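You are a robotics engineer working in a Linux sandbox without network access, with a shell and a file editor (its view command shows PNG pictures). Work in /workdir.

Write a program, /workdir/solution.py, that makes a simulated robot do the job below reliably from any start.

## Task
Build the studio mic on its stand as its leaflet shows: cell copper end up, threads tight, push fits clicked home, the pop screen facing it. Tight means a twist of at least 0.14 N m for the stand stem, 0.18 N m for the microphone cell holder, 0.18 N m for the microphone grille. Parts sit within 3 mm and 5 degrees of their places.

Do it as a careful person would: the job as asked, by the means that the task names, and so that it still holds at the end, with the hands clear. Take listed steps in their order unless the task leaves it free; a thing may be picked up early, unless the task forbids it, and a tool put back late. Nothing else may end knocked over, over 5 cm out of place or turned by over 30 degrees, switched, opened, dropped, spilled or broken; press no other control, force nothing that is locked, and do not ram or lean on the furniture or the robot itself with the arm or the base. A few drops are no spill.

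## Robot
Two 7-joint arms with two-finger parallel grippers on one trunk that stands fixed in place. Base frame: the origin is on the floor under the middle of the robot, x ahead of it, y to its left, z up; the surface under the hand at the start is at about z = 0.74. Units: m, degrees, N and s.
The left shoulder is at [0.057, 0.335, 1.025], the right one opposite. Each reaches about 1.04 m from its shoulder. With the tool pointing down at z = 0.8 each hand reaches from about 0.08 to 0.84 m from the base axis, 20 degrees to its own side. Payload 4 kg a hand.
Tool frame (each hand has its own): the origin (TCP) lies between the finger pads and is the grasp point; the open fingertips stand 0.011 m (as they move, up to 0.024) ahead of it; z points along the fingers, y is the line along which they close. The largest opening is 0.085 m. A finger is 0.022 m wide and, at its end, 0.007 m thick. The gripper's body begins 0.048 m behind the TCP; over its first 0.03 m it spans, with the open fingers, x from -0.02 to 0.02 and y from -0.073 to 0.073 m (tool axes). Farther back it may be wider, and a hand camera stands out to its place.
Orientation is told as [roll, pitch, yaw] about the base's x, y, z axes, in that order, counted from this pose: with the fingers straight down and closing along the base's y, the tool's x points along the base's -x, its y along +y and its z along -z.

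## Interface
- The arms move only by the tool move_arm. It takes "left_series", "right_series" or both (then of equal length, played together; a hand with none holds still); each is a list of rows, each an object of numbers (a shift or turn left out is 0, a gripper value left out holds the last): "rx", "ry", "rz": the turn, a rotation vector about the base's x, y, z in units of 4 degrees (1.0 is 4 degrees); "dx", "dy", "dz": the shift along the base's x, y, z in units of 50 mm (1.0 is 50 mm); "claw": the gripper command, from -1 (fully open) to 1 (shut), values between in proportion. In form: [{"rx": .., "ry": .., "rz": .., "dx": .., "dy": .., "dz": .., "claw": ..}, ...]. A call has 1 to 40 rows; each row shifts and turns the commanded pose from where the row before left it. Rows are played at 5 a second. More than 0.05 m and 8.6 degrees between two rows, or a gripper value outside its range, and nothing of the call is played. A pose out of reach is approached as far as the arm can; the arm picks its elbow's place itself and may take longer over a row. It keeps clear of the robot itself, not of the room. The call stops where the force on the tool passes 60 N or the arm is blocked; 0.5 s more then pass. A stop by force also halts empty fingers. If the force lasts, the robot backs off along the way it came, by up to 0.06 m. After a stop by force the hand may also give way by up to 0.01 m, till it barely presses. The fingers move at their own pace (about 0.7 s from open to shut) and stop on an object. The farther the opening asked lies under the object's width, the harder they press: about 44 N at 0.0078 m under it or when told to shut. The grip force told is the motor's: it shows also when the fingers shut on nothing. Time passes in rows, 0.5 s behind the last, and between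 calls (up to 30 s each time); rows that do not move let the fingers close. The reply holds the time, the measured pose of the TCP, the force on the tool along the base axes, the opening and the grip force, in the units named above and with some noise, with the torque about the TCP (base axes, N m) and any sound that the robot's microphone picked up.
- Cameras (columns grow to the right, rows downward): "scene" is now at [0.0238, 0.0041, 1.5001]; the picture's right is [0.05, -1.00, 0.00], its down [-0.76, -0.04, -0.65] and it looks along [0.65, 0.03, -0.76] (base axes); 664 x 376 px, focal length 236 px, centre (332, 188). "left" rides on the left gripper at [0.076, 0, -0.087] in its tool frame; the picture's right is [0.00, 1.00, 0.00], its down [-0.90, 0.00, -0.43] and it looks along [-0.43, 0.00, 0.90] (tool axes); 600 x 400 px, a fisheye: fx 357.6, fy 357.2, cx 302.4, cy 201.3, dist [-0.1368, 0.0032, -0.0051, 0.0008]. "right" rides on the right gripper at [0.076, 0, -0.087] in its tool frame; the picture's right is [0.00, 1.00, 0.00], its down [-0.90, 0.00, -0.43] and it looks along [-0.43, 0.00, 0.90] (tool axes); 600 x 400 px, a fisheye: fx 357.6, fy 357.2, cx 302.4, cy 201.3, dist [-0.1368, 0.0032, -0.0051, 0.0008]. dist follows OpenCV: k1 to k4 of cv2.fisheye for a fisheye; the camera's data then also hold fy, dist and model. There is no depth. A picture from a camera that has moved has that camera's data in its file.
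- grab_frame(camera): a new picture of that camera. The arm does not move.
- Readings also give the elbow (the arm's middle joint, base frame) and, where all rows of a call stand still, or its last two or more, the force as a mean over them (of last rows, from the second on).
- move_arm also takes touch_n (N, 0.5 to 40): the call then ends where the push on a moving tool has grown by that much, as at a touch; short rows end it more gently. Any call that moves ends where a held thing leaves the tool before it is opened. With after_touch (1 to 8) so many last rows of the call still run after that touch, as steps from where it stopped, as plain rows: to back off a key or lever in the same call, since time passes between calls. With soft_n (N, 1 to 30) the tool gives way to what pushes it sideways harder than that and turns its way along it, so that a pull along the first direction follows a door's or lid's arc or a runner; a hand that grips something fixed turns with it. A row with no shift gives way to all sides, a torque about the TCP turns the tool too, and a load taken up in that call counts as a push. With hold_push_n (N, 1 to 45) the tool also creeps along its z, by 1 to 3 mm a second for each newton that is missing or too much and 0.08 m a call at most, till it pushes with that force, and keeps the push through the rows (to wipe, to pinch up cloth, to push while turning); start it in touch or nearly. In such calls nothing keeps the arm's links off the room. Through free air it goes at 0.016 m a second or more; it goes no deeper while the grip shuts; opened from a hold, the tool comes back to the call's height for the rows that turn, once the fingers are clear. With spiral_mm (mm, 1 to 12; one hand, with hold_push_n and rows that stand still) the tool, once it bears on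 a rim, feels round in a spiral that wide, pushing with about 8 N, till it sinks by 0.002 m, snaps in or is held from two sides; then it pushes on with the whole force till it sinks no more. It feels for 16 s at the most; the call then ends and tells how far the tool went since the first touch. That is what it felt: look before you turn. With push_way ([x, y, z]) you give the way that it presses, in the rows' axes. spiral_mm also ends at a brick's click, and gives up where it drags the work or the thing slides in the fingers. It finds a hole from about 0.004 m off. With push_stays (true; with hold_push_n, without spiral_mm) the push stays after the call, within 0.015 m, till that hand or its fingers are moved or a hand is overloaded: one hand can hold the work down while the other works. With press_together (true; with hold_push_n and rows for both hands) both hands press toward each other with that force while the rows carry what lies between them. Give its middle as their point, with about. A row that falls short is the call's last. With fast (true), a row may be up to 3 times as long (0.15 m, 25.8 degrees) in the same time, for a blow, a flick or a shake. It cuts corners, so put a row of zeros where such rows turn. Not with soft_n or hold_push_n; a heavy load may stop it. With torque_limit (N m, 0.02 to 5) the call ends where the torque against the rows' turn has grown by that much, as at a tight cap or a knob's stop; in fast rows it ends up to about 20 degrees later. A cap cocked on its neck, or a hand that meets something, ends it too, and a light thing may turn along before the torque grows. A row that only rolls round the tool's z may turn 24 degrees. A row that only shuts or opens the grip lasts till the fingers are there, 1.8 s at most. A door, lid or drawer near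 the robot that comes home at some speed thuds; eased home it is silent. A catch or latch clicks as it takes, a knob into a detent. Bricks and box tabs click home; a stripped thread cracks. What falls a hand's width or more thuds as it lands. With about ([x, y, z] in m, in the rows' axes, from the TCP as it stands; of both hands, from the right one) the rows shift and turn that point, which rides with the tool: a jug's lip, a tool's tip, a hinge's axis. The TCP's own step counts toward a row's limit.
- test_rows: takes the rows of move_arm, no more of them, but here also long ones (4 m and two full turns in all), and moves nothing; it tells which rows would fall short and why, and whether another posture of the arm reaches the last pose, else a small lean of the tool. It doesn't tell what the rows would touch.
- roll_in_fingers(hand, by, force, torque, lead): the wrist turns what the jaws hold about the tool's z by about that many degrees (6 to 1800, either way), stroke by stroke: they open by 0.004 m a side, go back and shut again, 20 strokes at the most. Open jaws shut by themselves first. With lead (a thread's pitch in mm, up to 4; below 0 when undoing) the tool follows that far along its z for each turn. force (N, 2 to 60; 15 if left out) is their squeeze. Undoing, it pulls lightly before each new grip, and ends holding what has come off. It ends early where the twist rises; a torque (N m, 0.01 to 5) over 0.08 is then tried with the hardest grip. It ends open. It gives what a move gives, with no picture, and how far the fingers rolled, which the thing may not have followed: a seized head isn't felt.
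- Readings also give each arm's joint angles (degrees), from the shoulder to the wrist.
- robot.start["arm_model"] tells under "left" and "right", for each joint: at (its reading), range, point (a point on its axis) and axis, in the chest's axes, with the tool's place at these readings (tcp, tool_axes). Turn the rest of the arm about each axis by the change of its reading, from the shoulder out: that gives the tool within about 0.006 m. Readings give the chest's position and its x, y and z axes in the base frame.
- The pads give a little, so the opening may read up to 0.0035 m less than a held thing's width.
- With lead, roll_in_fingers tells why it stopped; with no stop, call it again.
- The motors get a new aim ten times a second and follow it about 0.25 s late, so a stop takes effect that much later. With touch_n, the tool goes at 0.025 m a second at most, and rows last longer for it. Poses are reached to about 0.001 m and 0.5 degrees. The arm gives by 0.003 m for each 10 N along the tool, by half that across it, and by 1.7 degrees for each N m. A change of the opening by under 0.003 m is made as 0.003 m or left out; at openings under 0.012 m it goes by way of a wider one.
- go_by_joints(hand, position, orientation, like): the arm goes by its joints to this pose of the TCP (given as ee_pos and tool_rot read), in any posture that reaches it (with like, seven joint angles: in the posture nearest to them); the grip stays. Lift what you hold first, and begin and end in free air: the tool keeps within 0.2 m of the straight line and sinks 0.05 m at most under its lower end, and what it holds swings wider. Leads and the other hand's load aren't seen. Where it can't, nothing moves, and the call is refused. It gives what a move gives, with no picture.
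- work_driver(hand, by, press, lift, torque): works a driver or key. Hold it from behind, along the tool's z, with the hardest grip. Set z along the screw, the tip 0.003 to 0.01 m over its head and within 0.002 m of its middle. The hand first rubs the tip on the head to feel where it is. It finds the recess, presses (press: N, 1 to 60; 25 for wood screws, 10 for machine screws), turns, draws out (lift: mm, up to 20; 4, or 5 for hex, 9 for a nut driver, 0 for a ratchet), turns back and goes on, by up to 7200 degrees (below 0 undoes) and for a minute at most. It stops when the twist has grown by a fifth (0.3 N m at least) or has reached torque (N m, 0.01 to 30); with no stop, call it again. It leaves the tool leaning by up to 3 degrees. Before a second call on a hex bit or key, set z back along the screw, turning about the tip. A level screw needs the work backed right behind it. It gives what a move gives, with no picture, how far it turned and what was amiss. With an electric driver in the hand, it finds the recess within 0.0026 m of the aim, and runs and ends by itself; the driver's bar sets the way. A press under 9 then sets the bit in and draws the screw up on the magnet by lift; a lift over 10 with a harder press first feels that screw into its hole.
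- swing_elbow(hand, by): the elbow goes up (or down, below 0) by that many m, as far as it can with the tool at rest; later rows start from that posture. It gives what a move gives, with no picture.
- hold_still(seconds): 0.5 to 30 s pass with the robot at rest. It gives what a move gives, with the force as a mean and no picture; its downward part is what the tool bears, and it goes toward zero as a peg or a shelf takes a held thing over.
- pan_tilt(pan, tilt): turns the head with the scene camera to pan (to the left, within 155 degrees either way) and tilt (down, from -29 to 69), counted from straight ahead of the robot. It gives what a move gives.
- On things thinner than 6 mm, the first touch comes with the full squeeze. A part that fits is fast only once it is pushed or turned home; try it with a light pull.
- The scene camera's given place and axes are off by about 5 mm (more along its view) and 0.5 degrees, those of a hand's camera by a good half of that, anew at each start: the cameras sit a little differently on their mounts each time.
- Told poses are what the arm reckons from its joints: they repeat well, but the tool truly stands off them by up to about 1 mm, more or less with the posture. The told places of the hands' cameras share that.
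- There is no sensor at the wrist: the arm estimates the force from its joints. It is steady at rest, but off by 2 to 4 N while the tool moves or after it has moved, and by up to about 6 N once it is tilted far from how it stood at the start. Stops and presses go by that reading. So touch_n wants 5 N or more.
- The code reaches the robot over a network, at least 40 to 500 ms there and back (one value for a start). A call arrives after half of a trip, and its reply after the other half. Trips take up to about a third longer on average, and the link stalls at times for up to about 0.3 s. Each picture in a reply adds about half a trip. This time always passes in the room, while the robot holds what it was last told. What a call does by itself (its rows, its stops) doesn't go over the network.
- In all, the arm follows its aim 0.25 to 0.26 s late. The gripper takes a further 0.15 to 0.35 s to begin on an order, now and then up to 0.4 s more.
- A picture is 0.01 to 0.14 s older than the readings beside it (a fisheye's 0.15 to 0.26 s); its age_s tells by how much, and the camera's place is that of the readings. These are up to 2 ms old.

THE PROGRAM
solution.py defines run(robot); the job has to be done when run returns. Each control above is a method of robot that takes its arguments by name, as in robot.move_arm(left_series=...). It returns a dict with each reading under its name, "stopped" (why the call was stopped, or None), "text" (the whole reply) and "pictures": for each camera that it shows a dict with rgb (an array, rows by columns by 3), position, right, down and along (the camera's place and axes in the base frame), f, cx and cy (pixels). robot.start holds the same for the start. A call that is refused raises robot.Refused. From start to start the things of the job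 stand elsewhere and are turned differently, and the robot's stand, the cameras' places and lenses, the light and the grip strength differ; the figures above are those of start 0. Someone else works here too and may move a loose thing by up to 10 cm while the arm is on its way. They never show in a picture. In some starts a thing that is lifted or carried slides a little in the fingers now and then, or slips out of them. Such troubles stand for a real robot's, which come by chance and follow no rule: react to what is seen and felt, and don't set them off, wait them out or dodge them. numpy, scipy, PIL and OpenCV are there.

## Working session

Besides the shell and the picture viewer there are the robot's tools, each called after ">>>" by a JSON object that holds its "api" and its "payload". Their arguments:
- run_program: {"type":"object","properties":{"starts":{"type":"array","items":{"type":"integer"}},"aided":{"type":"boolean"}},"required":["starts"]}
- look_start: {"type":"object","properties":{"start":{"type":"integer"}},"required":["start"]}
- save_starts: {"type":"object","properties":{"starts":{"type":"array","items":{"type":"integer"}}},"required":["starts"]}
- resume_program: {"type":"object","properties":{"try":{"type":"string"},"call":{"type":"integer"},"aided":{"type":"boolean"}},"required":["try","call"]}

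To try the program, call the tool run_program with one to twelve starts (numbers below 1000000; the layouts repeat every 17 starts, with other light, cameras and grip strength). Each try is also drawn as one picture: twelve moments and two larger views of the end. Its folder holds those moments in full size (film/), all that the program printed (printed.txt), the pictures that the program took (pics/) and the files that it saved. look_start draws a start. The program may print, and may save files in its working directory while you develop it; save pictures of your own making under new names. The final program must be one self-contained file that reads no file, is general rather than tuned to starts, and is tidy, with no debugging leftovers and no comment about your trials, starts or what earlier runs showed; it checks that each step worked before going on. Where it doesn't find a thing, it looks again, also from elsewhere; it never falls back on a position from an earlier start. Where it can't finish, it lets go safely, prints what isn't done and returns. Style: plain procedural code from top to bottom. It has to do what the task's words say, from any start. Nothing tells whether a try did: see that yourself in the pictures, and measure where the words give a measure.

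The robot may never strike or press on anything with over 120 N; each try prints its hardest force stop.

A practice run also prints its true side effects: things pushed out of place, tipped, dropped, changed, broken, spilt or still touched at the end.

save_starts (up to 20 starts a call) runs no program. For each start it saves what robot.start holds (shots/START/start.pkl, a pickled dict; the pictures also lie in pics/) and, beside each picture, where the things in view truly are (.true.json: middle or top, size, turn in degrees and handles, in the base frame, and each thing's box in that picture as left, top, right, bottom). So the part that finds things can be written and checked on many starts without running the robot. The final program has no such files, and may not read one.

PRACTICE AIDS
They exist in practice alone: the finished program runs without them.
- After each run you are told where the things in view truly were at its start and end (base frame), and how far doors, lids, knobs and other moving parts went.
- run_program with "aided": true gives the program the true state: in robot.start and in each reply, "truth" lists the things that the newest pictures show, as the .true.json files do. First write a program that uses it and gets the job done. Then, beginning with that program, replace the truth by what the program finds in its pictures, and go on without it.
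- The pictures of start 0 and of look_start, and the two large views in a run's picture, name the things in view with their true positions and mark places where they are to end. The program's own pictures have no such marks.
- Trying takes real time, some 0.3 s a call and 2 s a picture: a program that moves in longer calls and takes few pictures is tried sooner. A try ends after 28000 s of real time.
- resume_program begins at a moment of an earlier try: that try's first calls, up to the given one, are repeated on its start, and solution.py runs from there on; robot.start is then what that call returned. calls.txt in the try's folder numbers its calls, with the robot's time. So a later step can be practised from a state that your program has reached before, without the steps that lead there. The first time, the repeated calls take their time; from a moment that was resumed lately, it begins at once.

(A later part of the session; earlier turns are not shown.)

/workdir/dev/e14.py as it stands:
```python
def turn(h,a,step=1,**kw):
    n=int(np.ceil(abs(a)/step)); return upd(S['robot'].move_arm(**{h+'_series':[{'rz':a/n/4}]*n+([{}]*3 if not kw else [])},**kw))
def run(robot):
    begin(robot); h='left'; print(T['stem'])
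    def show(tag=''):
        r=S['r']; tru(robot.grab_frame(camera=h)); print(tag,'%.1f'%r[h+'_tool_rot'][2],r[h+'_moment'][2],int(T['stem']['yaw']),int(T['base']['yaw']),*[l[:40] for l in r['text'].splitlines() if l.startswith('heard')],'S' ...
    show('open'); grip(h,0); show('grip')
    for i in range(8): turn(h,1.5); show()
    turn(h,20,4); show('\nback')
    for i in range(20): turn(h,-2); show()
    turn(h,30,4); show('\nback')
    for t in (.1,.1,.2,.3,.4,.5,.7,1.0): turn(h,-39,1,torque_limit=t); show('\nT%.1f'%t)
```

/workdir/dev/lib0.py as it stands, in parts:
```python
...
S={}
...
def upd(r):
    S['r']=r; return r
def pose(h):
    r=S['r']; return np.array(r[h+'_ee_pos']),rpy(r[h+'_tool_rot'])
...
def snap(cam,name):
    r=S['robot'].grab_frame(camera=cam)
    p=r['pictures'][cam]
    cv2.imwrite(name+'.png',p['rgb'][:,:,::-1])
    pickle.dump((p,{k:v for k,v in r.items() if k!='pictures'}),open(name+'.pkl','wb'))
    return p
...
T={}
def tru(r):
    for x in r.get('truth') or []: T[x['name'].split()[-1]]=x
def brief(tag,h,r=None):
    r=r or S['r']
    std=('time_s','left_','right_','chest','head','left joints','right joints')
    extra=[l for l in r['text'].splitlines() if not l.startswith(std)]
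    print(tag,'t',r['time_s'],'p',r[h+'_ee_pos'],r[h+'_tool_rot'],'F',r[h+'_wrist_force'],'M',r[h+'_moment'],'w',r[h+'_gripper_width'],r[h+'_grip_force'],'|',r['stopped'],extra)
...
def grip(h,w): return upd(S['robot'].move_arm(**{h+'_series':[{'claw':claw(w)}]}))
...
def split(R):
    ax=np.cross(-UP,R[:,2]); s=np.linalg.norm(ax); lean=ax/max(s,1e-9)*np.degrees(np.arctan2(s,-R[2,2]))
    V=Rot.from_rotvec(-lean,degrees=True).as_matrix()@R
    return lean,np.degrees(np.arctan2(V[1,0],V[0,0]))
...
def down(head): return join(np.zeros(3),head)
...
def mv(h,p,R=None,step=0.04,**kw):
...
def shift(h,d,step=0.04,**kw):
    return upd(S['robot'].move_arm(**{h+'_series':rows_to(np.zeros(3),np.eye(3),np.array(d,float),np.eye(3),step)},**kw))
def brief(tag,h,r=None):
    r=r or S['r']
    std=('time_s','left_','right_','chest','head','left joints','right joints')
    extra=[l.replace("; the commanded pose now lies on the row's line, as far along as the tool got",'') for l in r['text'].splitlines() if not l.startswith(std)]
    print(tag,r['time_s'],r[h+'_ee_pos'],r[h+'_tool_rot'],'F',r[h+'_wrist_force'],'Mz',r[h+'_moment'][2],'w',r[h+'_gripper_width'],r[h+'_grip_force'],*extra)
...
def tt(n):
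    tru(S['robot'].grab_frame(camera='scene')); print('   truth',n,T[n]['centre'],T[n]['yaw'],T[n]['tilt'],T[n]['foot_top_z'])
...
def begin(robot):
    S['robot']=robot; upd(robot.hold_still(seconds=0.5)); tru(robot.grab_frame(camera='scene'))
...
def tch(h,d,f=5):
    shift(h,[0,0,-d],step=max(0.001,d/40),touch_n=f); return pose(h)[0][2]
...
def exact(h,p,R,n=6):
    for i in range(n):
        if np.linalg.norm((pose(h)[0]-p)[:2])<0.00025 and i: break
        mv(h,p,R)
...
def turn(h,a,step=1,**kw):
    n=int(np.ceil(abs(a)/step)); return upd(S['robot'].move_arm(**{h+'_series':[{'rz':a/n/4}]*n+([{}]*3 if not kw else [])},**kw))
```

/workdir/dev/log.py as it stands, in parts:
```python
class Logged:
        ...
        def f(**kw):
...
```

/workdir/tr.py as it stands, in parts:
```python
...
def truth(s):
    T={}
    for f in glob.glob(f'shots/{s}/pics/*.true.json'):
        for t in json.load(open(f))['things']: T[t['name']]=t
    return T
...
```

>>> {"api": "resume_program", "payload": {"try": "025_start26", "call": 42, "aided": true}}

```text
start 26: the program ran to its end; ended at 267 s after 81 calls; force stops 0; side effects: mc stem is still touched; picture: runs/027_start26/film.png
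truly, at the start (base frame, m): microphone stand base middle [0.633, -0.026, 0.755], turned -1.0 degrees; brass spacer middle [0.46, 0.22, 0.744], turned 22.0 degrees; orange rubber damper middle [0.498, -0.276, 0.744], turned -159.0 degrees; copper-topped cell middle [0.491, 0.274, 0.765], turned 49.0 degrees; red trim ring middle [0.399, 0.209, 0.744], turned 169.0 degrees; yellow foam liner middle [0.46, -0.105, 0.754], turned -75.0 degrees; stand stem middle [0.487, 0.151, 0.753], turned 92.0 degrees; microphone cell holder middle [0.513, 0.028, 0.761], turned 121.0 degrees; blue microphone sleeve middle [0.411, 0.004, 0.761], turned -97.0 degrees; microphone preamplifier middle [0.592, 0.194, 0.759], turned -7.0 degrees; microphone capsule middle [0.661, -0.262, 0.751], turned -111.0 degrees; microphone grille middle [0.681, -0.132, 0.763], turned -80.0 degrees; pop screen middle [0.707, 0.227, 0.855], turned -94.0 degrees
truly, at the end (base frame, m): microphone stand base middle [0.633, -0.026, 0.755], turned -1.0 degrees; brass spacer middle [0.46, 0.22, 0.744], turned 22.0 degrees; orange rubber damper middle [0.498, -0.276, 0.744], turned -159.0 degrees; copper-topped cell middle [0.491, 0.274, 0.765], turned 49.0 degrees; red trim ring middle [0.399, 0.209, 0.744], turned 169.0 degrees; yellow foam liner middle [0.46, -0.105, 0.754], turned -75.0 degrees; stand stem middle [0.633, -0.026, 0.782], turned -140.0 degrees; microphone cell holder middle [0.513, 0.028, 0.761], turned 121.0 degrees; blue microphone sleeve middle [0.411, 0.004, 0.761], turned -97.0 degrees; microphone preamplifier middle [0.592, 0.194, 0.759], turned -7.0 degrees; microphone capsule middle [0.661, -0.262, 0.751], turned -111.0 degrees; microphone grille middle [0.681, -0.132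, 0.763], turned -80.0 degrees; pop screen middle [0.707, 0.227, 0.855], turned -94.0 degrees; microphone leaflet middle [0.856, 0.008, 0.873], turned -89.0 degrees; peg board middle [0.705, 0.202, 0.754], turned -94.0 degrees; brass thumb nut middle [0.595, -0.463, 0.895], turned -90.0 degrees
{'name': 'stand stem', 'centre': [0.633, -0.026, 0.782], 'size': [0.026, 0.026, 0.048], 'yaw': -137.0, 'tilt': 0, 'foot_top_z': [0.758, 0.806]}
open 37.5 -0.03 -137 -1  |grip 37.5 -0.03 -137 -1  | 38.5 -0.27 -136 -1  | 40.0 -0.14 -135 -1  | 41.8 -0.12 -133 -1  | 43.0 -0.18 -132 -1  | 44.8 -0.15 -130 -1  | 46.1 -0.11 -129 -1  | 47.6 -0.06 -127 -1  | 49.2 -0.06 -126 -1  |
back 69.4 0.12 -105 -1  | 67.5 0.13 -107 -1  | 65.7 0.09 -109 -1  | 63.6 0.05 -111 -1  | 61.5 0.07 -113 -1  | 59.5 0.11 -115 -1  | 57.5 0.11 -117 -1  | 55.6 0.13 -119 -1  | 53.7 0.15 -121 -1  | 51.5 0.19 -123 -1  | 49.6 0.2 -125 -1  | 47.6 0.16 -126 -1  | 45.8 0.25 -128 -1  | 43.9 0.29 -129 -1  | 41.7 0.32 -130 -1  | 39.9 0.29 -130 -1  | 37.8 0.29 -130 -1  | 36.1 0.29 -131 -1  | 33.9 0.26 -133 -1  | 31.7 0.38 -135 -1  | 30.1 0.42 -136 -1  |
back 59.4 0.02 -107 -1  |
T0.1 52.6 0.1 -114 -1 S |
T0.1 50.3 0.08 -116 -1 S |
T0.2 29.3 0.14 -137 -1 S |
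T0.3 25.6 -0.15 -139 -1 S |
T0.4 24.6 0.08 -140 -1 S |
T0.5 23.3 0.13 -140 -1 S |
T0.7 -15.0 0.31 -140 -1  |
T1.0 -54.3 0.33 -140 -1  |
```

```bash
cd /workdir; head -2 dev/e14.py >> dev/lib0.py; cat > dev/e15.py <<'E'
def run(robot):
    begin(robot); h='left'
    for i in range(2):
        upd(robot.move_arm(left_series=[{}]*3,hold_push_n=6,spiral_mm=6)); brief('spiral',h); tt('screen')
        if pose(h)[0][2]<0.951: break
    print('POP',[(round(float(tch(h,.04,f)-.935+.012),4),'snap' in S['r']['text']) for f in (5,10,15,22)]); tt('screen'); snap(h,'pop4')
    shift(h,[0,0,.02],step=.001,touch_n=8); brief('pull',h)
    if S['r']['stopped']: return
    mv(h,[.53,-.11,.98]); mv(h,[.45,.2,1.0]); h='right'
    p=np.array([.6335,-.026,.9303]); mv(h,p+[0,0,.06],down(100)); grip(h,.06); exact(h,p,down(100)); grip(h,0)
    def show(tag=''):
        r=S['r']; tru(robot.grab_frame(camera='scene')); print(tag,'%.1f'%r[h+'_tool_rot'][2],r[h+'_moment'][2],[int(T[n]['yaw']) for n in ('grille','preamplifier','sleeve','holder','stem','base')],*[l[:40] for l in r['text'].splitlines() if l.startswith('heard')],'S' if r['stopped'] else '')
    show('grip')
    for i in range(12): turn(h,-2 if i<5 else -8); show()
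E
cat dev/lib0.py dev/e15.py dev/log.py > solution.py
```

```text
(no output)
```

>>> {"api": "resume_program", "payload": {"try": "026_start26", "call": 398, "aided": true}}

```text
start 26: the program ran to its end; ended at 992 s after 43 calls; force stops 0; side effects: mc grille is still touched; mc pop is still touched; picture: runs/028_start26/film.png
truly, at the start (base frame, m): microphone stand base middle [0.633, -0.026, 0.755], turned -1.0 degrees; brass spacer middle [0.46, 0.22, 0.744], turned 22.0 degrees; orange rubber damper middle [0.498, -0.276, 0.744], turned -159.0 degrees; copper-topped cell middle [0.491, 0.274, 0.765], turned 49.0 degrees; red trim ring middle [0.399, 0.209, 0.744], turned 169.0 degrees; yellow foam liner middle [0.46, -0.105, 0.754], turned -75.0 degrees; stand stem middle [0.487, 0.151, 0.753], turned 92.0 degrees; microphone cell holder middle [0.513, 0.028, 0.761], turned 121.0 degrees; blue microphone sleeve middle [0.411, 0.004, 0.761], turned -97.0 degrees; microphone preamplifier middle [0.592, 0.194, 0.759], turned -7.0 degrees; microphone capsule middle [0.661, -0.262, 0.751], turned -111.0 degrees; microphone grille middle [0.681, -0.132, 0.763], turned -80.0 degrees; pop screen middle [0.707, 0.227, 0.855], turned -94.0 degrees
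truly, at the end (base frame, m): microphone stand base middle [0.635, -0.029, 0.755], turned -5.0 degrees; red trim ring middle [0.634, -0.029, 0.89], turned 88.0 degrees; microphone cell holder middle [0.634, -0.029, 0.826], turned 66.0 degrees; blue microphone sleeve middle [0.634, -0.029, 0.847], turned 62.0 degrees; microphone preamplifier middle [0.634, -0.029, 0.893], turned -88.0 degrees; microphone grille middle [0.634, -0.029, 0.918], turned -155.0 degrees; pop screen middle [0.457, 0.206, 0.921], turned -3.0 degrees; microphone leaflet middle [0.856, 0.008, 0.873], turned -89.0 degrees; peg board middle [0.705, 0.203, 0.754], turned -94.0 degrees; orange tray middle [0.677, -0.35, 0.754], turned -90.0 degrees; brass thumb nut middle [0.595, -0.463, 0.895], turned -90.0 degrees
spiral 931.4 [0.6155, -0.0895, 0.943] [-5.3, 2.9, 176.6] F [-2.4, -0.5, 0.9] Mz 0.15 w 0.006 39.0 left hand out of reach, approached as far as the arm can: row 3 (row 3: joint 4 at its end (1 is at the shoulder); short by 0.0 m and 0.0 degrees) the left tool went since the first touch: [-0.0119, -0.0163, -0.0112] stopped in row 3 (left hand): it sank and bears again, or is held from two sides; the commanded pose is now the measured one
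   truth screen [0.623, -0.081, 0.864] -3.0 7 [0.758, 0.97]
POP [(0.0199, False), (0.0199, False), (0.02, False), (0.0199, False)]
   truth screen [0.623, -0.081, 0.864] -3.0 7 [0.758, 0.97]
pull 948.8 [0.6141, -0.0867, 0.9589] [-4.9, 3.2, 177.0] F [-0.5, -0.8, -0.8] Mz 0.02 w 0.006 38.3
grip -80.2 -0.19 [-89, -23, 87, 70, -138, -3] 
 -81.8 -0.2 [-91, -24, 86, 70, -138, -3] 
 -84.0 -0.28 [-93, -27, 85, 70, -138, -3] 
 -86.0 -0.25 [-95, -29, 85, 70, -138, -3] 
 -88.0 -0.34 [-97, -31, 84, 70, -138, -3] 
 -90.0 -0.3 [-99, -33, 83, 70, -138, -3] 
 -98.1 0.0 [-107, -41, 80, 70, -138, -3] 
 -106.2 -0.24 [-115, -49, 77, 69, -138, -3] 
 -114.1 -0.1 [-123, -57, 75, 69, -138, -3] 
 -122.2 -0.01 [-131, -65, 71, 69, -138, -3] 
 -130.2 -0.19 [-139, -73, 68, 67, -140, -5] 
 -138.2 -0.15 [-147, -81, 65, 67, -140, -5] 
 -146.0 -0.18 [-155, -88, 62, 66, -141, -5]
```

```bash
cd /workdir; tail -9 runs/026_start26/log.txt | cut -c1-170; cat > dev/e15.py <<'E'
def run(robot):
    begin(robot); h='left'
    off=np.array([-.0005,0,.1833]); pin=np.array([.6315,-.0745,.7735]); R=down(-2)
    shift(h,[0,0,.005]); done=False
    for d in [(0,0)]+[(1.3*np.cos(a),1.3*np.sin(a)) for a in np.arange(6)*np.pi/3]+[(2.6*np.cos(a),2.6*np.sin(a)) for a in np.arange(12)*np.pi/6]:
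        g=pin+[d[0]/1000,d[1]/1000,0]
        for i in range(4):
            p,Q=pose(h); e=g-(p+Q@off)
            if np.linalg.norm(e[:2])<.0004 and i: break
            shift(h,e)
        tch(h,.012,5); p,Q=pose(h); f=p+Q@off; print(np.round((f-pin)*1000,1),end=' ')
        if f[2]<.768: done=True; break
    tt('screen')
    if done:
        print('POP',[(round(float(tch(h,.04,f)-.935+.012),4),'snap' in S['r']['text']) for f in (5,10,15,22)]); tt('screen'); snap(h,'pop4')
        shift(h,[0,0,.02],step=.001,touch_n=8); brief('pull',h)
        if S['r']['stopped']: return
    shift(h,[0,0,.01]); mv(h,[.53,-.11,.98]); mv(h,[.45,.2,1.0]); h='right'
    p=np.array([.6335,-.026,.9303]); mv(h,p+[0,0,.06],down(120)); grip(h,.06); exact(h,p,down(120))
    def show(tag=''):
        r=S['r']; tru(robot.grab_frame(camera='scene')); print(tag,'%.1f'%r[h+'_tool_rot'][2],r[h+'_moment'][2],r[h+'_grip_force'],[int(T[n]['yaw']) for n in ('grille','preamplifier','sleeve','holder','stem','base')],*[l[:40] for l in r['text'].splitlines() if l.startswith('heard')],'S' if r['stopped'] else '')
    show('open')
    for t in (.1,.15,.2): turn(h,-12,1,torque_limit=t); show('air%.2f'%t)
    grip(h,0); show('grip')
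    for t,s in ((.15,1),(.25,1),(.35,1),(.45,1),(.25,4),(.35,4),(.45,4)): turn(h,-16,s,torque_limit=t); show('T%.2f/%d'%(t,s))
    grip(h,.05); grip(h,.0408); show('soft'); turn(h,-16,1); show(); turn(h,-24,8); show()
E
cat dev/lib0.py dev/e15.py dev/log.py > solution.py
```

```text
97 913.5 move_arm left=1 p[0.6258,-0.0762,0.9588] r[0.1,0.5,178.1] q[36,70,52,1,-51,109,-33] ey0.10 F[0.3,-0.9,-0.4] Mz0.03 w0.006 | left hand out of reach, approached as
98 914.4 move_arm left=1 p[0.6275,-0.075,0.9584] r[0.2,0.6,178.1] q[36,70,52,1,-51,109,-33] ey0.10 F[0.1,-1.7,-1.6] Mz0.05 w0.006 | left hand out of reach, approached as 
99 915.2 move_arm left=1 p[0.6273,-0.0751,0.9584] r[0.2,0.6,178.1] q[36,70,52,1,-51,109,-33] ey0.10 F[0.3,-1.7,-1.5] Mz0.06 w0.006 | left hand out of reach, approached as
100 916.2 move_arm left=1 p[0.6286,-0.0742,0.9585] r[0.6,0.4,178.1] q[36,70,51,2,-51,109,-33] ey0.10 F[0.3,-1.5,-0.9] Mz0.13 w0.006 | left hand out of reach, approached a
101 917.4 hold_still seconds=0.5 | 
102  grab_frame camera=left
103 919.7 move_arm left=30 touch_n=5 p[0.6281,-0.0739,0.9541] r[0.7,0.6,178.1] q[40,67,52,12,-49,104,-28] ey0.09 F[-0.5,1.5,0.8] Mz0.19 w0.006 | stopped in row 8 (left ha
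104 922.0 move_arm left=30 touch_n=8 p[0.6277,-0.0736,0.9541] r[0.7,0.6,178.1] q[40,67,52,12,-49,104,-28] ey0.09 F[0.5,0.9,0.7] Mz0.2 w0.006 | stopped in row 8 (left hand
105  grab_frame camera=scene
```

>>> {"api": "resume_program", "payload": {"try": "026_start26", "call": 398, "aided": true}}

```text
start 26: the program ran to its end; ended at 944 s after 14 calls; force stops 0; side effects: mc pop is still touched; picture: runs/029_start26/film.png
truly, at the start (base frame, m): microphone stand base middle [0.633, -0.026, 0.755], turned -1.0 degrees; brass spacer middle [0.46, 0.22, 0.744], turned 22.0 degrees; orange rubber damper middle [0.498, -0.276, 0.744], turned -159.0 degrees; copper-topped cell middle [0.491, 0.274, 0.765], turned 49.0 degrees; red trim ring middle [0.399, 0.209, 0.744], turned 169.0 degrees; yellow foam liner middle [0.46, -0.105, 0.754], turned -75.0 degrees; stand stem middle [0.487, 0.151, 0.753], turned 92.0 degrees; microphone cell holder middle [0.513, 0.028, 0.761], turned 121.0 degrees; blue microphone sleeve middle [0.411, 0.004, 0.761], turned -97.0 degrees; microphone preamplifier middle [0.592, 0.194, 0.759], turned -7.0 degrees; microphone capsule middle [0.661, -0.262, 0.751], turned -111.0 degrees; microphone grille middle [0.681, -0.132, 0.763], turned -80.0 degrees; pop screen middle [0.707, 0.227, 0.855], turned -94.0 degrees
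truly, at the end (base frame, m): microphone stand base middle [0.633, -0.026, 0.755], turned -2.0 degrees; brass spacer middle [0.632, -0.025, 0.784], turned 25.0 degrees; orange rubber damper middle [0.633, -0.027, 0.792], turned -166.0 degrees; red trim ring middle [0.633, -0.026, 0.89], turned 155.0 degrees; stand stem middle [0.633, -0.026, 0.782], turned -136.0 degrees; microphone cell holder middle [0.633, -0.026, 0.826], turned 71.0 degrees; blue microphone sleeve middle [0.633, -0.026, 0.847], turned 88.0 degrees; microphone preamplifier middle [0.633, -0.026, 0.893], turned -21.0 degrees; microphone grille middle [0.633, -0.026, 0.918], turned -88.0 degrees; pop screen middle [0.631, -0.072, 0.861], turned -2.0 degrees; microphone leaflet middle [0.856, 0.008, 0.873], turned -89.0 degrees; brass thumb nut middle [0.595, -0.463, 0.895], turned -90.0 degrees; orange tray middle [0.677, -0.35, 0.754], turned -90.0 degrees; peg board middle [0.705, 0.203, 0.754], turned -94.0 degrees; valve guard middle [0.595, -0.56, 0.881], turned -90.0 degrees; valve middle [0.595, -0.51, 0.828], turned -90.0 degrees
[ -0.4   1.1 -10.8]    truth screen [0.631, -0.072, 0.865] -2.0 0 [0.762, 0.969]
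POP [(0.0195, False), (0.0195, False), (0.0196, False), (0.0185, True)]
   truth screen [0.631, -0.072, 0.861] -2.0 0 [0.758, 0.964]
pull 944.2 [0.6313, -0.0723, 0.9415] [0.4, 0.4, 177.6] F [1.9, -2.7, -2.6] Mz 0.01 w 0.006 38.6 stopped in row 7 (left hand): the force on the tool changed by as much as was asked
```

```bash
cd /workdir; python - <<'E'
s=open('dev/e15.py').read()
s=s.replace("        if S['r']['stopped']: return\n    shift(h,[0,0,.01]); mv(h,[.53,-.11,.98]); mv(h,[.45,.2,1.0])","        turn(h,-10,1,torque_limit=.2); brief('popturn',h); grip(h,.04); tt('screen')\n    mv(h,[.53,-.072,.95]); mv(h,[.5,-.072,1.0]); mv(h,[.45,.2,1.0])").replace(".9303",".942")
open('dev/e15.py','w').write(s)
E
cat dev/lib0.py dev/e15.py dev/log.py > solution.py
```

```text
(no output)
```

>>> {"api": "resume_program", "payload": {"try": "026_start26", "call": 398, "aided": true}}

```text
start 26: the program ran to its end; ended at 1000 s after 53 calls; force stops 0; side effects: none; picture: runs/030_start26/film.png
truly, at the start (base frame, m): microphone stand base middle [0.633, -0.026, 0.755], turned -1.0 degrees; brass spacer middle [0.46, 0.22, 0.744], turned 22.0 degrees; orange rubber damper middle [0.498, -0.276, 0.744], turned -159.0 degrees; copper-topped cell middle [0.491, 0.274, 0.765], turned 49.0 degrees; red trim ring middle [0.399, 0.209, 0.744], turned 169.0 degrees; yellow foam liner middle [0.46, -0.105, 0.754], turned -75.0 degrees; stand stem middle [0.487, 0.151, 0.753], turned 92.0 degrees; microphone cell holder middle [0.513, 0.028, 0.761], turned 121.0 degrees; blue microphone sleeve middle [0.411, 0.004, 0.761], turned -97.0 degrees; microphone preamplifier middle [0.592, 0.194, 0.759], turned -7.0 degrees; microphone capsule middle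 [0.661, -0.262, 0.751], turned -111.0 degrees; microphone grille middle [0.681, -0.132, 0.763], turned -80.0 degrees; pop screen middle [0.707, 0.227, 0.855], turned -94.0 degrees
truly, at the end (base frame, m): microphone stand base middle [0.631, -0.027, 0.755], turned -3.0 degrees; copper-topped cell middle [0.631, -0.026, 0.846], turned 50.0 degrees; red trim ring middle [0.607, 0.078, 0.763], turned 179.0 degrees; microphone cell holder middle [0.631, -0.027, 0.826], turned 70.0 degrees; blue microphone sleeve middle [0.631, -0.027, 0.847], turned 87.0 degrees; microphone preamplifier middle [0.607, 0.076, 0.764], turned 1.0 degrees; microphone grille middle [0.611, 0.053, 0.772], turned -90.0 degrees; pop screen middle [0.629, -0.073, 0.861], turned -4.0 degrees; microphone leaflet middle [0.856, 0.008, 0.873], turned -89.0 degrees; peg board middle [0.705, 0.203, 0.754], turned -94.0 degrees; orange tray middle [0.677, -0.35, 0.754], turned -90.0 degrees
[ -0.5   1.  -11.8]    truth screen [0.631, -0.072, 0.865] -2.0 1 [0.761, 0.968]
POP [(0.0197, False), (0.0196, False), (0.0196, False), (0.0183, True)]
   truth screen [0.63, -0.072, 0.861] -2.0 1 [0.758, 0.965]
pull 943.9 [0.6302, -0.0721, 0.9415] [0.4, 0.5, 177.8] F [3.6, -2.4, -2.4] Mz 0.05 w 0.006 38.5 stopped in row 7 (left hand): the force on the tool changed by as much as was asked
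popturn 945.0 [0.6297, -0.073, 0.9412] [0.2, 0.1, 176.7] F [0.2, -2.0, 0.5] Mz -0.06 w 0.006 38.5 stopped in row 3 (left hand): the torque grew by the amount asked; the commanded pose is now the measured one
   truth screen [0.629, -0.07, 0.864] -3.0 1 [0.76, 0.967]
open -59.9 -0.19 0.1 [-90, 1, 87, 70, -138, -3] 
air0.10 -72.2 -0.27 0.1 [-90, 1, 87, 70, -138, -3] 
air0.15 -81.3 -0.13 0.1 [-90, 1, 87, 70, -138, -3] S
air0.20 -92.8 -0.19 0.0 [-90, 1, 87, 70, -138, -3] 
grip -92.8 -0.19 31.8 [-90, 1, 87, 70, -138, -3] 
T0.15/1 -108.9 -0.23 31.7 [-90, 1, 87, 70, -138, -3] 
T0.25/1 -124.9 -0.18 32.7 [-90, 1, 87, 70, -138, -3] 
T0.35/1 -141.1 -0.04 31.6 [-90, 1, 87, 70, -138, -3] 
T0.45/1 -157.0 -0.31 31.6 [-90, 1, 87, 70, -138, -3] 
T0.25/4 -172.9 -0.2 32.4 [-90, 1, 87, 70, -138, -3] 
T0.35/4 171.0 -0.25 32.2 [-90, 1, 87, 70, -138, -3] 
T0.45/4 155.1 -0.23 32.2 [-90, 1, 87, 70, -138, -3] 
soft 155.1 -0.3 0.2 [-90, 1, 87, 70, -138, -3] 
 139.0 -0.17 0.0 [-90, 1, 87, 70, -138, -3] 
 114.9 -0.09 0.1 [-90, 1, 87, 70, -138, -3]
```

```bash
cd /workdir; grep -n "heard" runs/030_start26/log.txt | cut -c1-220; sed -i "s/grip(h,.04); tt('screen')/grip(h,.014); shift(h,[0,0,.06]); tt('screen')/; s/mv(h,\[.53,-.072,.95\]); //" dev/e15.py; cat dev/lib0.py dev/e15.py dev/log.py > solution.py
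```

```text
11:11 941.4 move_arm left=40 touch_n=22 p[0.6301,-0.0723,0.9413] r[0.4,0.5,177.7] q[41,68,58,15,-54,103,-26] ey0.08 F[5.3,-3.4,1.9] Mz0.07 w0.006 | heard: snap / stopped in row 19 (left hand): the force on the tool chang
18:18 948.2 move_arm left=3 p[0.5303,-0.0676,0.9492] r[0.4,0.4,177.3] q[63,55,62,56,-47,90,-13] ey0.03 F[0.1,-0.5,-1.4] Mz0.11 w0.0399 | heard: pop, thud
```

>>> {"api": "resume_program", "payload": {"try": "026_start26", "call": 398, "aided": true}}

```text
start 26: the program ran to its end; ended at 1006 s after 57 calls; force stops 0; side effects: mc grille is still touched; picture: runs/031_start26/film.png
truly, at the start (base frame, m): microphone stand base middle [0.633, -0.026, 0.755], turned -1.0 degrees; brass spacer middle [0.46, 0.22, 0.744], turned 22.0 degrees; orange rubber damper middle [0.498, -0.276, 0.744], turned -159.0 degrees; copper-topped cell middle [0.491, 0.274, 0.765], turned 49.0 degrees; red trim ring middle [0.399, 0.209, 0.744], turned 169.0 degrees; yellow foam liner middle [0.46, -0.105, 0.754], turned -75.0 degrees; stand stem middle [0.487, 0.151, 0.753], turned 92.0 degrees; microphone cell holder middle [0.513, 0.028, 0.761], turned 121.0 degrees; blue microphone sleeve middle [0.411, 0.004, 0.761], turned -97.0 degrees; microphone preamplifier middle [0.592, 0.194, 0.759], turned -7.0 degrees; microphone capsule middle [0.661, -0.262, 0.751], turned -111.0 degrees; microphone grille middle [0.681, -0.132, 0.763], turned -80.0 degrees; pop screen middle [0.707, 0.227, 0.855], turned -94.0 degrees
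truly, at the end (base frame, m): microphone stand base middle [0.631, -0.027, 0.755], turned -5.0 degrees; red trim ring middle [0.631, -0.027, 0.892], turned 35.0 degrees; microphone cell holder middle [0.631, -0.027, 0.826], turned 64.0 degrees; blue microphone sleeve middle [0.631, -0.027, 0.847], turned 53.0 degrees; microphone preamplifier middle [0.631, -0.027, 0.895], turned -141.0 degrees; microphone grille middle [0.631, -0.027, 0.919], turned 152.0 degrees; pop screen middle [0.628, -0.073, 0.861], turned -5.0 degrees; microphone leaflet middle [0.856, 0.008, 0.873], turned -89.0 degrees; peg board middle [0.705, 0.203, 0.754], turned -94.0 degrees; orange tray middle [0.677, -0.35, 0.754], turned -90.0 degrees
[ -0.5   1.  -11.8]    truth screen [0.631, -0.072, 0.865] -2.0 1 [0.761, 0.968]
POP [(0.0197, False), (0.0195, False), (0.0196, False), (0.0184, True)]
   truth screen [0.631, -0.072, 0.861] -2.0 0 [0.758, 0.964]
pull 944.8 [0.6309, -0.0721, 0.9415] [0.4, 0.5, 177.8] F [2.5, -3.2, -3.0] Mz 0.02 w 0.006 38.6 stopped in row 7 (left hand): the force on the tool changed by as much as was asked
popturn 946.1 [0.6294, -0.0728, 0.9413] [0.2, 0.2, 176.3] F [-1.4, 0.1, -0.6] Mz 0.05 w 0.006 38.7 stopped in row 4 (left hand): the torque grew by the amount asked; the commanded pose is now the measured one
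   truth screen [0.629, -0.072, 0.861] -4.0 0 [0.758, 0.964]
open -60.0 -0.29 0.0 [-89, -23, 87, 70, -138, -3] 
air0.10 -66.9 -0.19 0.1 [-89, -23, 87, 70, -138, -3] S
air0.15 -78.9 -0.17 0.0 [-89, -23, 87, 70, -138, -3] 
air0.20 -90.7 -0.31 0.2 [-89, -23, 87, 70, -138, -3] 
grip -91.0 -0.16 40.1 [-89, -23, 87, 70, -138, -3] 
T0.15/1 -97.0 -0.25 39.6 [-95, -29, 85, 70, -138, -3] S
T0.25/1 -112.7 -0.04 39.1 [-111, -44, 79, 70, -138, -3] 
T0.35/1 -128.6 -0.15 39.7 [-127, -60, 72, 70, -138, -3] 
T0.45/1 -144.6 -0.29 39.5 [-143, -76, 65, 70, -138, -3] 
T0.25/4 -148.0 -0.25 39.7 [-146, -80, 63, 69, -138, -3] S
T0.35/4 -161.0 -0.16 39.2 [-159, -93, 56, 66, -141, -4] S
T0.45/4 -176.5 0.01 39.0 [-174, -108, 53, 64, -143, -5] heard: pop 
soft -176.6 -0.12 3.9 [-173, -107, 53, 64, -143, -5] 
 167.2 0.01 3.7 [172, -121, 53, 64, -143, -5] 
 143.3 -0.38 2.8 [152, -141, 53, 64, -143, -5]
```

```bash
cd /workdir; cat dev/vis0.py; ls shots/3 shots/3/pics; python - <<'E'
import cv2,numpy as np,pickle
o=[]
for s in (0,1,2,3,4,5,6,7,8,10,11,12,13,14,15,16):
    st=pickle.load(open('shots/%d/start.pkl'%s,'rb'))
    a=st['pictures']['right']['rgb'][:,:,::-1].copy(); cv2.putText(a,str(s),(5,30),0,1,(0,0,255),2); o.append(cv2.resize(a,(420,280),interpolation=cv2.INTER_AREA))
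cv2.imwrite('v/a.png',np.vstack([np.hstack(o[i:i+4]) for i in range(0,16,4)]))
E
```

```text
import numpy as np, cv2, pickle
from scipy.spatial.transform import Rotation as Rot
from scipy.optimize import least_squares
def mkview(p,mount=np.zeros(7)):
    A=np.array([p['right'],p['down'],p['along']]).T
    u,_,vt=np.linalg.svd(A); A=u@vt
    im=cv2.GaussianBlur(p['rgb'].astype(np.float32),(0,0),0.7)
    return dict(pos=np.array(p['position'],float),axes=A,f=np.array([p['f'],p.get('fy',p['f'])]),c=np.array([p['cx'],p['cy']]),dist=p.get('dist'),log=np.log(im+12),rgb=p['rgb'],mount=mount)
def cam(v,m=None):
    m=v['mount'] if m is None else m
    return v['pos']+v['axes']@m[:3]*1e-3, v['axes']@Rot.from_rotvec(m[3:6],degrees=True).as_matrix()
def project(v,P,m=None):
    m=v['mount'] if m is None else m
    o,A=cam(v,m); q=(P-o)@A
    r=np.hypot(q[...,0],q[...,1])+1e-12; th=np.arctan2(r,q[...,2]); k=v['dist']; t2=th*th
    td=np.tan(th) if k is None else th*(1+t2*(k[0]+t2*(k[1]+t2*(k[2]+t2*k[3]))))
    return q[...,:2]*(td/r)[...,None]*v['f']*(1+m[6]/100)+v['c']
def frame(a):
    a=np.array(a,float); a/=np.linalg.norm(a)
    x=np.cross([0,1,0] if abs(a[2])>.9 else [0,0,1],a); x/=np.linalg.norm(x)
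    return np.array([x,np.cross(a,x),a]).T
def hidden(rings,o,P,eps=0.4):
    d=o-P; d/=np.linalg.norm(d,axis=1)[:,None]
    t=np.r_[np.arange(0.5,10,0.5),np.arange(10,130,1.5)]
    Q=P[:,None]+d[:,None]*t[None,:,None]; r=np.hypot(Q[...,0],Q[...,1]); z=Q[...,2]
    h=np.zeros(len(P),bool)
    for z0,z1,ro,ri in rings: h|=((z>z0+eps*.5)&(z<z1-eps*.5)&(r<ro-eps)&((r>ri+eps)|(ri==0))).any(1)
    return h
def edge_pts(rings,o):
    P=[];T=[]
    for z0,z1,ro,ri in rings:
        for r in (ro,ri):
            if r==0: continue
            a=np.linspace(0,2*np.pi,48,endpoint=False)
            for z in (z0,z1):
                P.append(np.c_[r*np.cos(a),r*np.sin(a),a*0+z]); T.append(np.c_[-np.sin(a),np.cos(a),a*0])
        D=np.hypot(o[0],o[1]); a0=np.arctan2(o[1],o[0]); da=np.arccos(min(1,ro/D))
        for a in (a0+da,a0-da):
            z=z0+(z1-z0)*np.linspace(.1,.9,12)
            P.append(np.c_[z*0+ro*np.cos(a),z*0+ro*np.sin(a),z]); T.append(np.c_[z*0,z*0,z*0+(D>ro)])
    return np.vstack(P),np.vstack(T)
def search(v,uv,n,w):
    s=np.arange(-w-1,w+1.01,0.5)
    q=(uv[:,None]+n[:,None]*s[None,:,None]).astype(np.float32)
    pr=cv2.remap(v['log'],q[...,0],q[...,1],cv2.INTER_CUBIC,borderMode=cv2.BORDER_REPLICATE)
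    g=np.linalg.norm(pr[:,2:]-pr[:,:-2],axis=2); s=s[1:-1]
    pk=(g[:,1:-1]>=g[:,2:])&(g[:,1:-1]>g[:,:-2])
    sc=np.where(pk,g[:,1:-1]*np.exp(-.5*(s[1:-1]/w*1.3)**2),0); i=sc.argmax(1)+1; k=np.arange(len(i))
    a,b,c=g[k,i-1],g[k,i],g[k,i+1]
    return s[i]+0.5*np.clip(.5*(a-c)/np.minimum(a-2*b+c,-1e-6),-1,1), np.where(sc.max(1)>0,b,0)
shots/3:
pics
start.pkl

shots/3/pics:
000_left.json
000_left.png
000_left.true.json
000_right.json
000_right.png
000_right.true.json
000_scene.json
000_scene.png
000_scene.true.json
```

View /workdir/v/a.png

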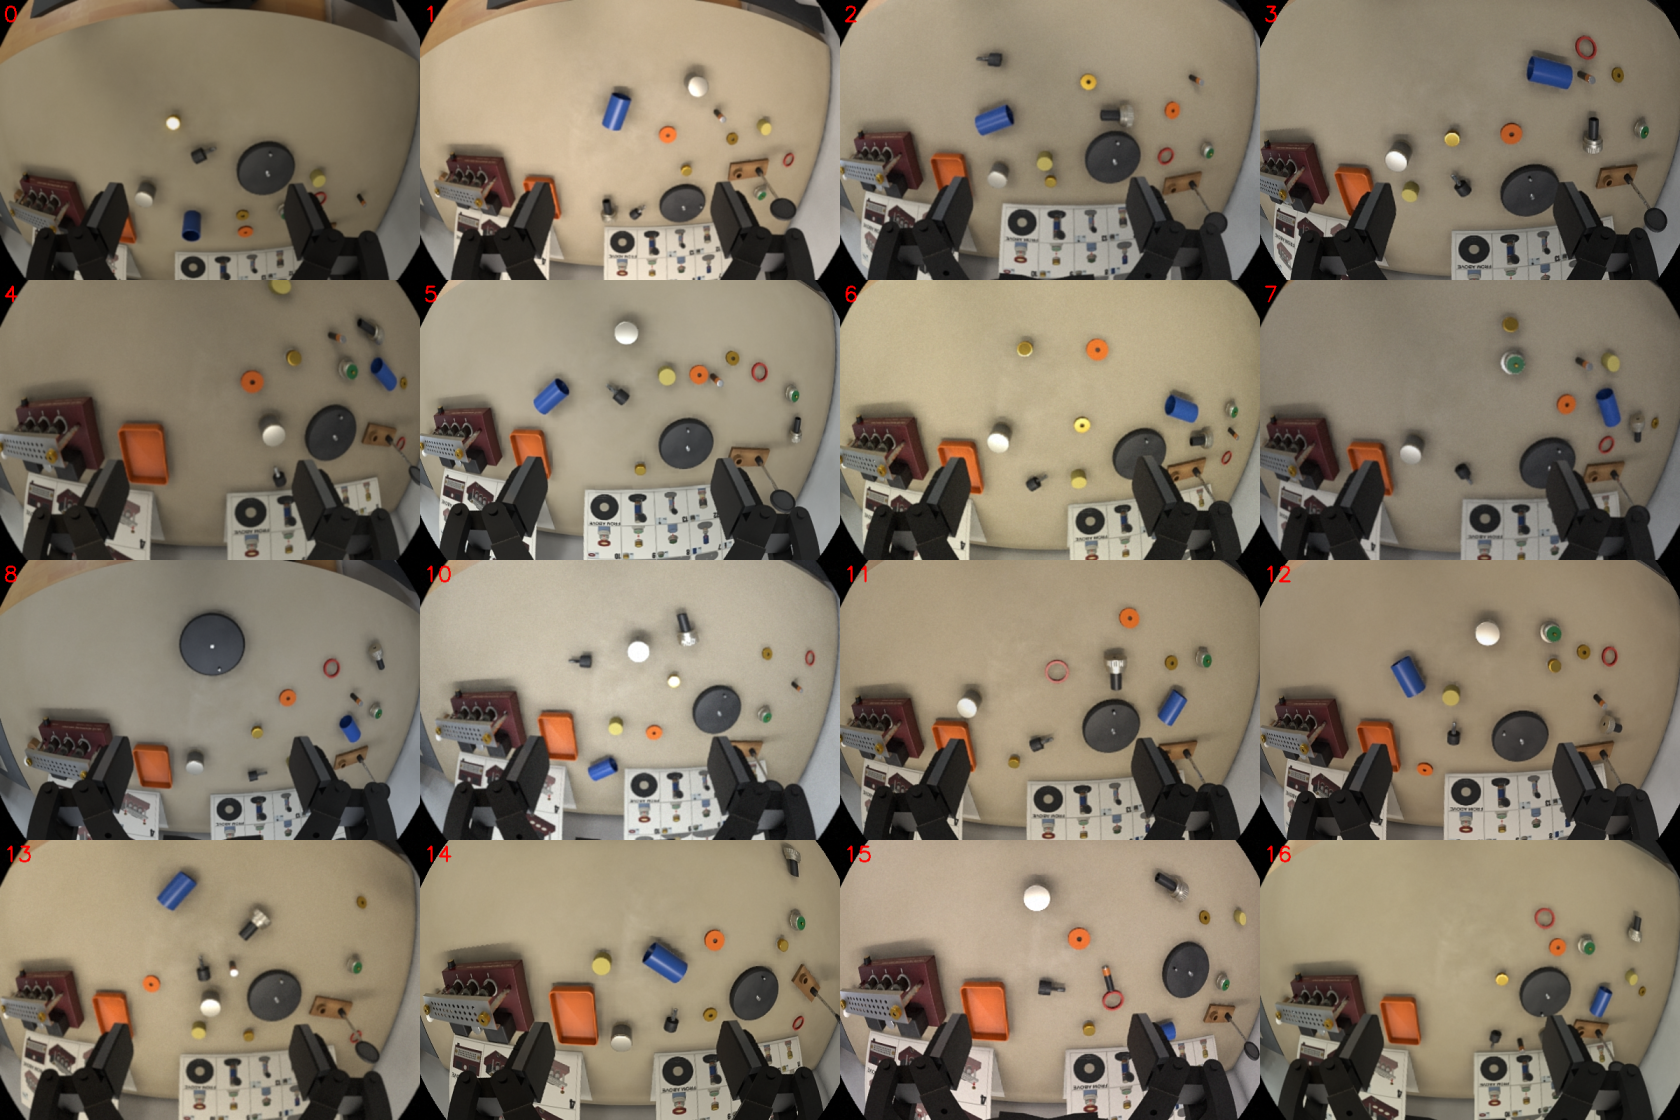

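```bash
cd /workdir; cat tr.py; cat > dev/maps.py <<'E'
import sys; sys.path.insert(0,'/workdir')
from tr import truth
import numpy as np,cv2
col=dict(base=(70,70,70),spacer=(0,170,200),damper=(0,120,255),cell=(40,80,160),ring=(0,0,220),liner=(90,220,220),stem=(0,0,0),holder=(130,130,130),sleeve=(220,80,0),preamplifier=(60,160,0),capsule=(0,200,255),grille=(190,190,190),screen=(255,0,255),board=(80,130,180),leaflet=(200,200,255),tray=(0,120,255))
o=[]
for s in range(17):
    im=np.full((330,400,3),255,np.uint8); k=400
    P=lambda x,y:(int((0.55-y)*k),int((1.03-x)*k))
    for n,t in truth(s).items():
        n=n.split()[-1]
        if n not in col: continue
        c=t['centre']; sz=t['size']
        if t['tilt']>45 and n!='leaflet' or n in('screen','board','leaflet','tray'):
            L,W=(sz[2],sz[0]) if n not in('screen','board','leaflet','tray') else sz[:2]; a=np.radians(t['yaw']+(90 if n in('sleeve','cell') else 0)); u=np.array([np.cos(a),np.sin(a)]); v=np.array([-u[1],u[0]])
            f=.4 if n in('stem','holder') else 1
            cv2.fillPoly(im,[np.array([P(*(c[:2]+u*L/2*i+v*W/2*j)) for i,j in((1,f),(1,-f),(-1,-1),(-1,1))])],col[n])
        else: cv2.circle(im,P(*c[:2]),int(sz[0]*k/2+.5),col[n],-1)
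    for y in(.33,-.33): cv2.circle(im,P(.06,y),int(.72*k),(200,200,200),1)
    cv2.line(im,P(.2,.48),P(1,.48),(0,0,0)); cv2.putText(im,str(s),(360,320),0,.7,(0,0,255),2); cv2.rectangle(im,(0,0),(399,329),0); o.append(im)
o+=[o[0]*0]*3
cv2.imwrite('v/a.png',np.vstack([np.hstack(o[i:i+5]) for i in range(0,20,5)]))
E
python dev/maps.py
```

```text
import json,glob
def truth(s):
    T={}
    for f in glob.glob(f'shots/{s}/pics/*.true.json'):
        for t in json.load(open(f))['things']: T[t['name']]=t
    return T
if __name__=='__main__':
    A=[truth(s) for s in range(17)]
    names=sorted({n for T in A for n in T})
    for n in names:
        print(n,{tuple(T[n]['size']) for T in A if n in T}, {k for T in A if n in T for k in T[n]}-{'name','centre','size','yaw','tilt','foot_top_z','box'})
        print('  '+' | '.join(f"{s}:{T[n]['centre'][0]:.2f},{T[n]['centre'][1]:.2f},{T[n]['centre'][2]:.3f} y{T[n]['yaw']:.0f} t{T[n]['tilt']}" for s,T in enumerate(A) if n in T))
```

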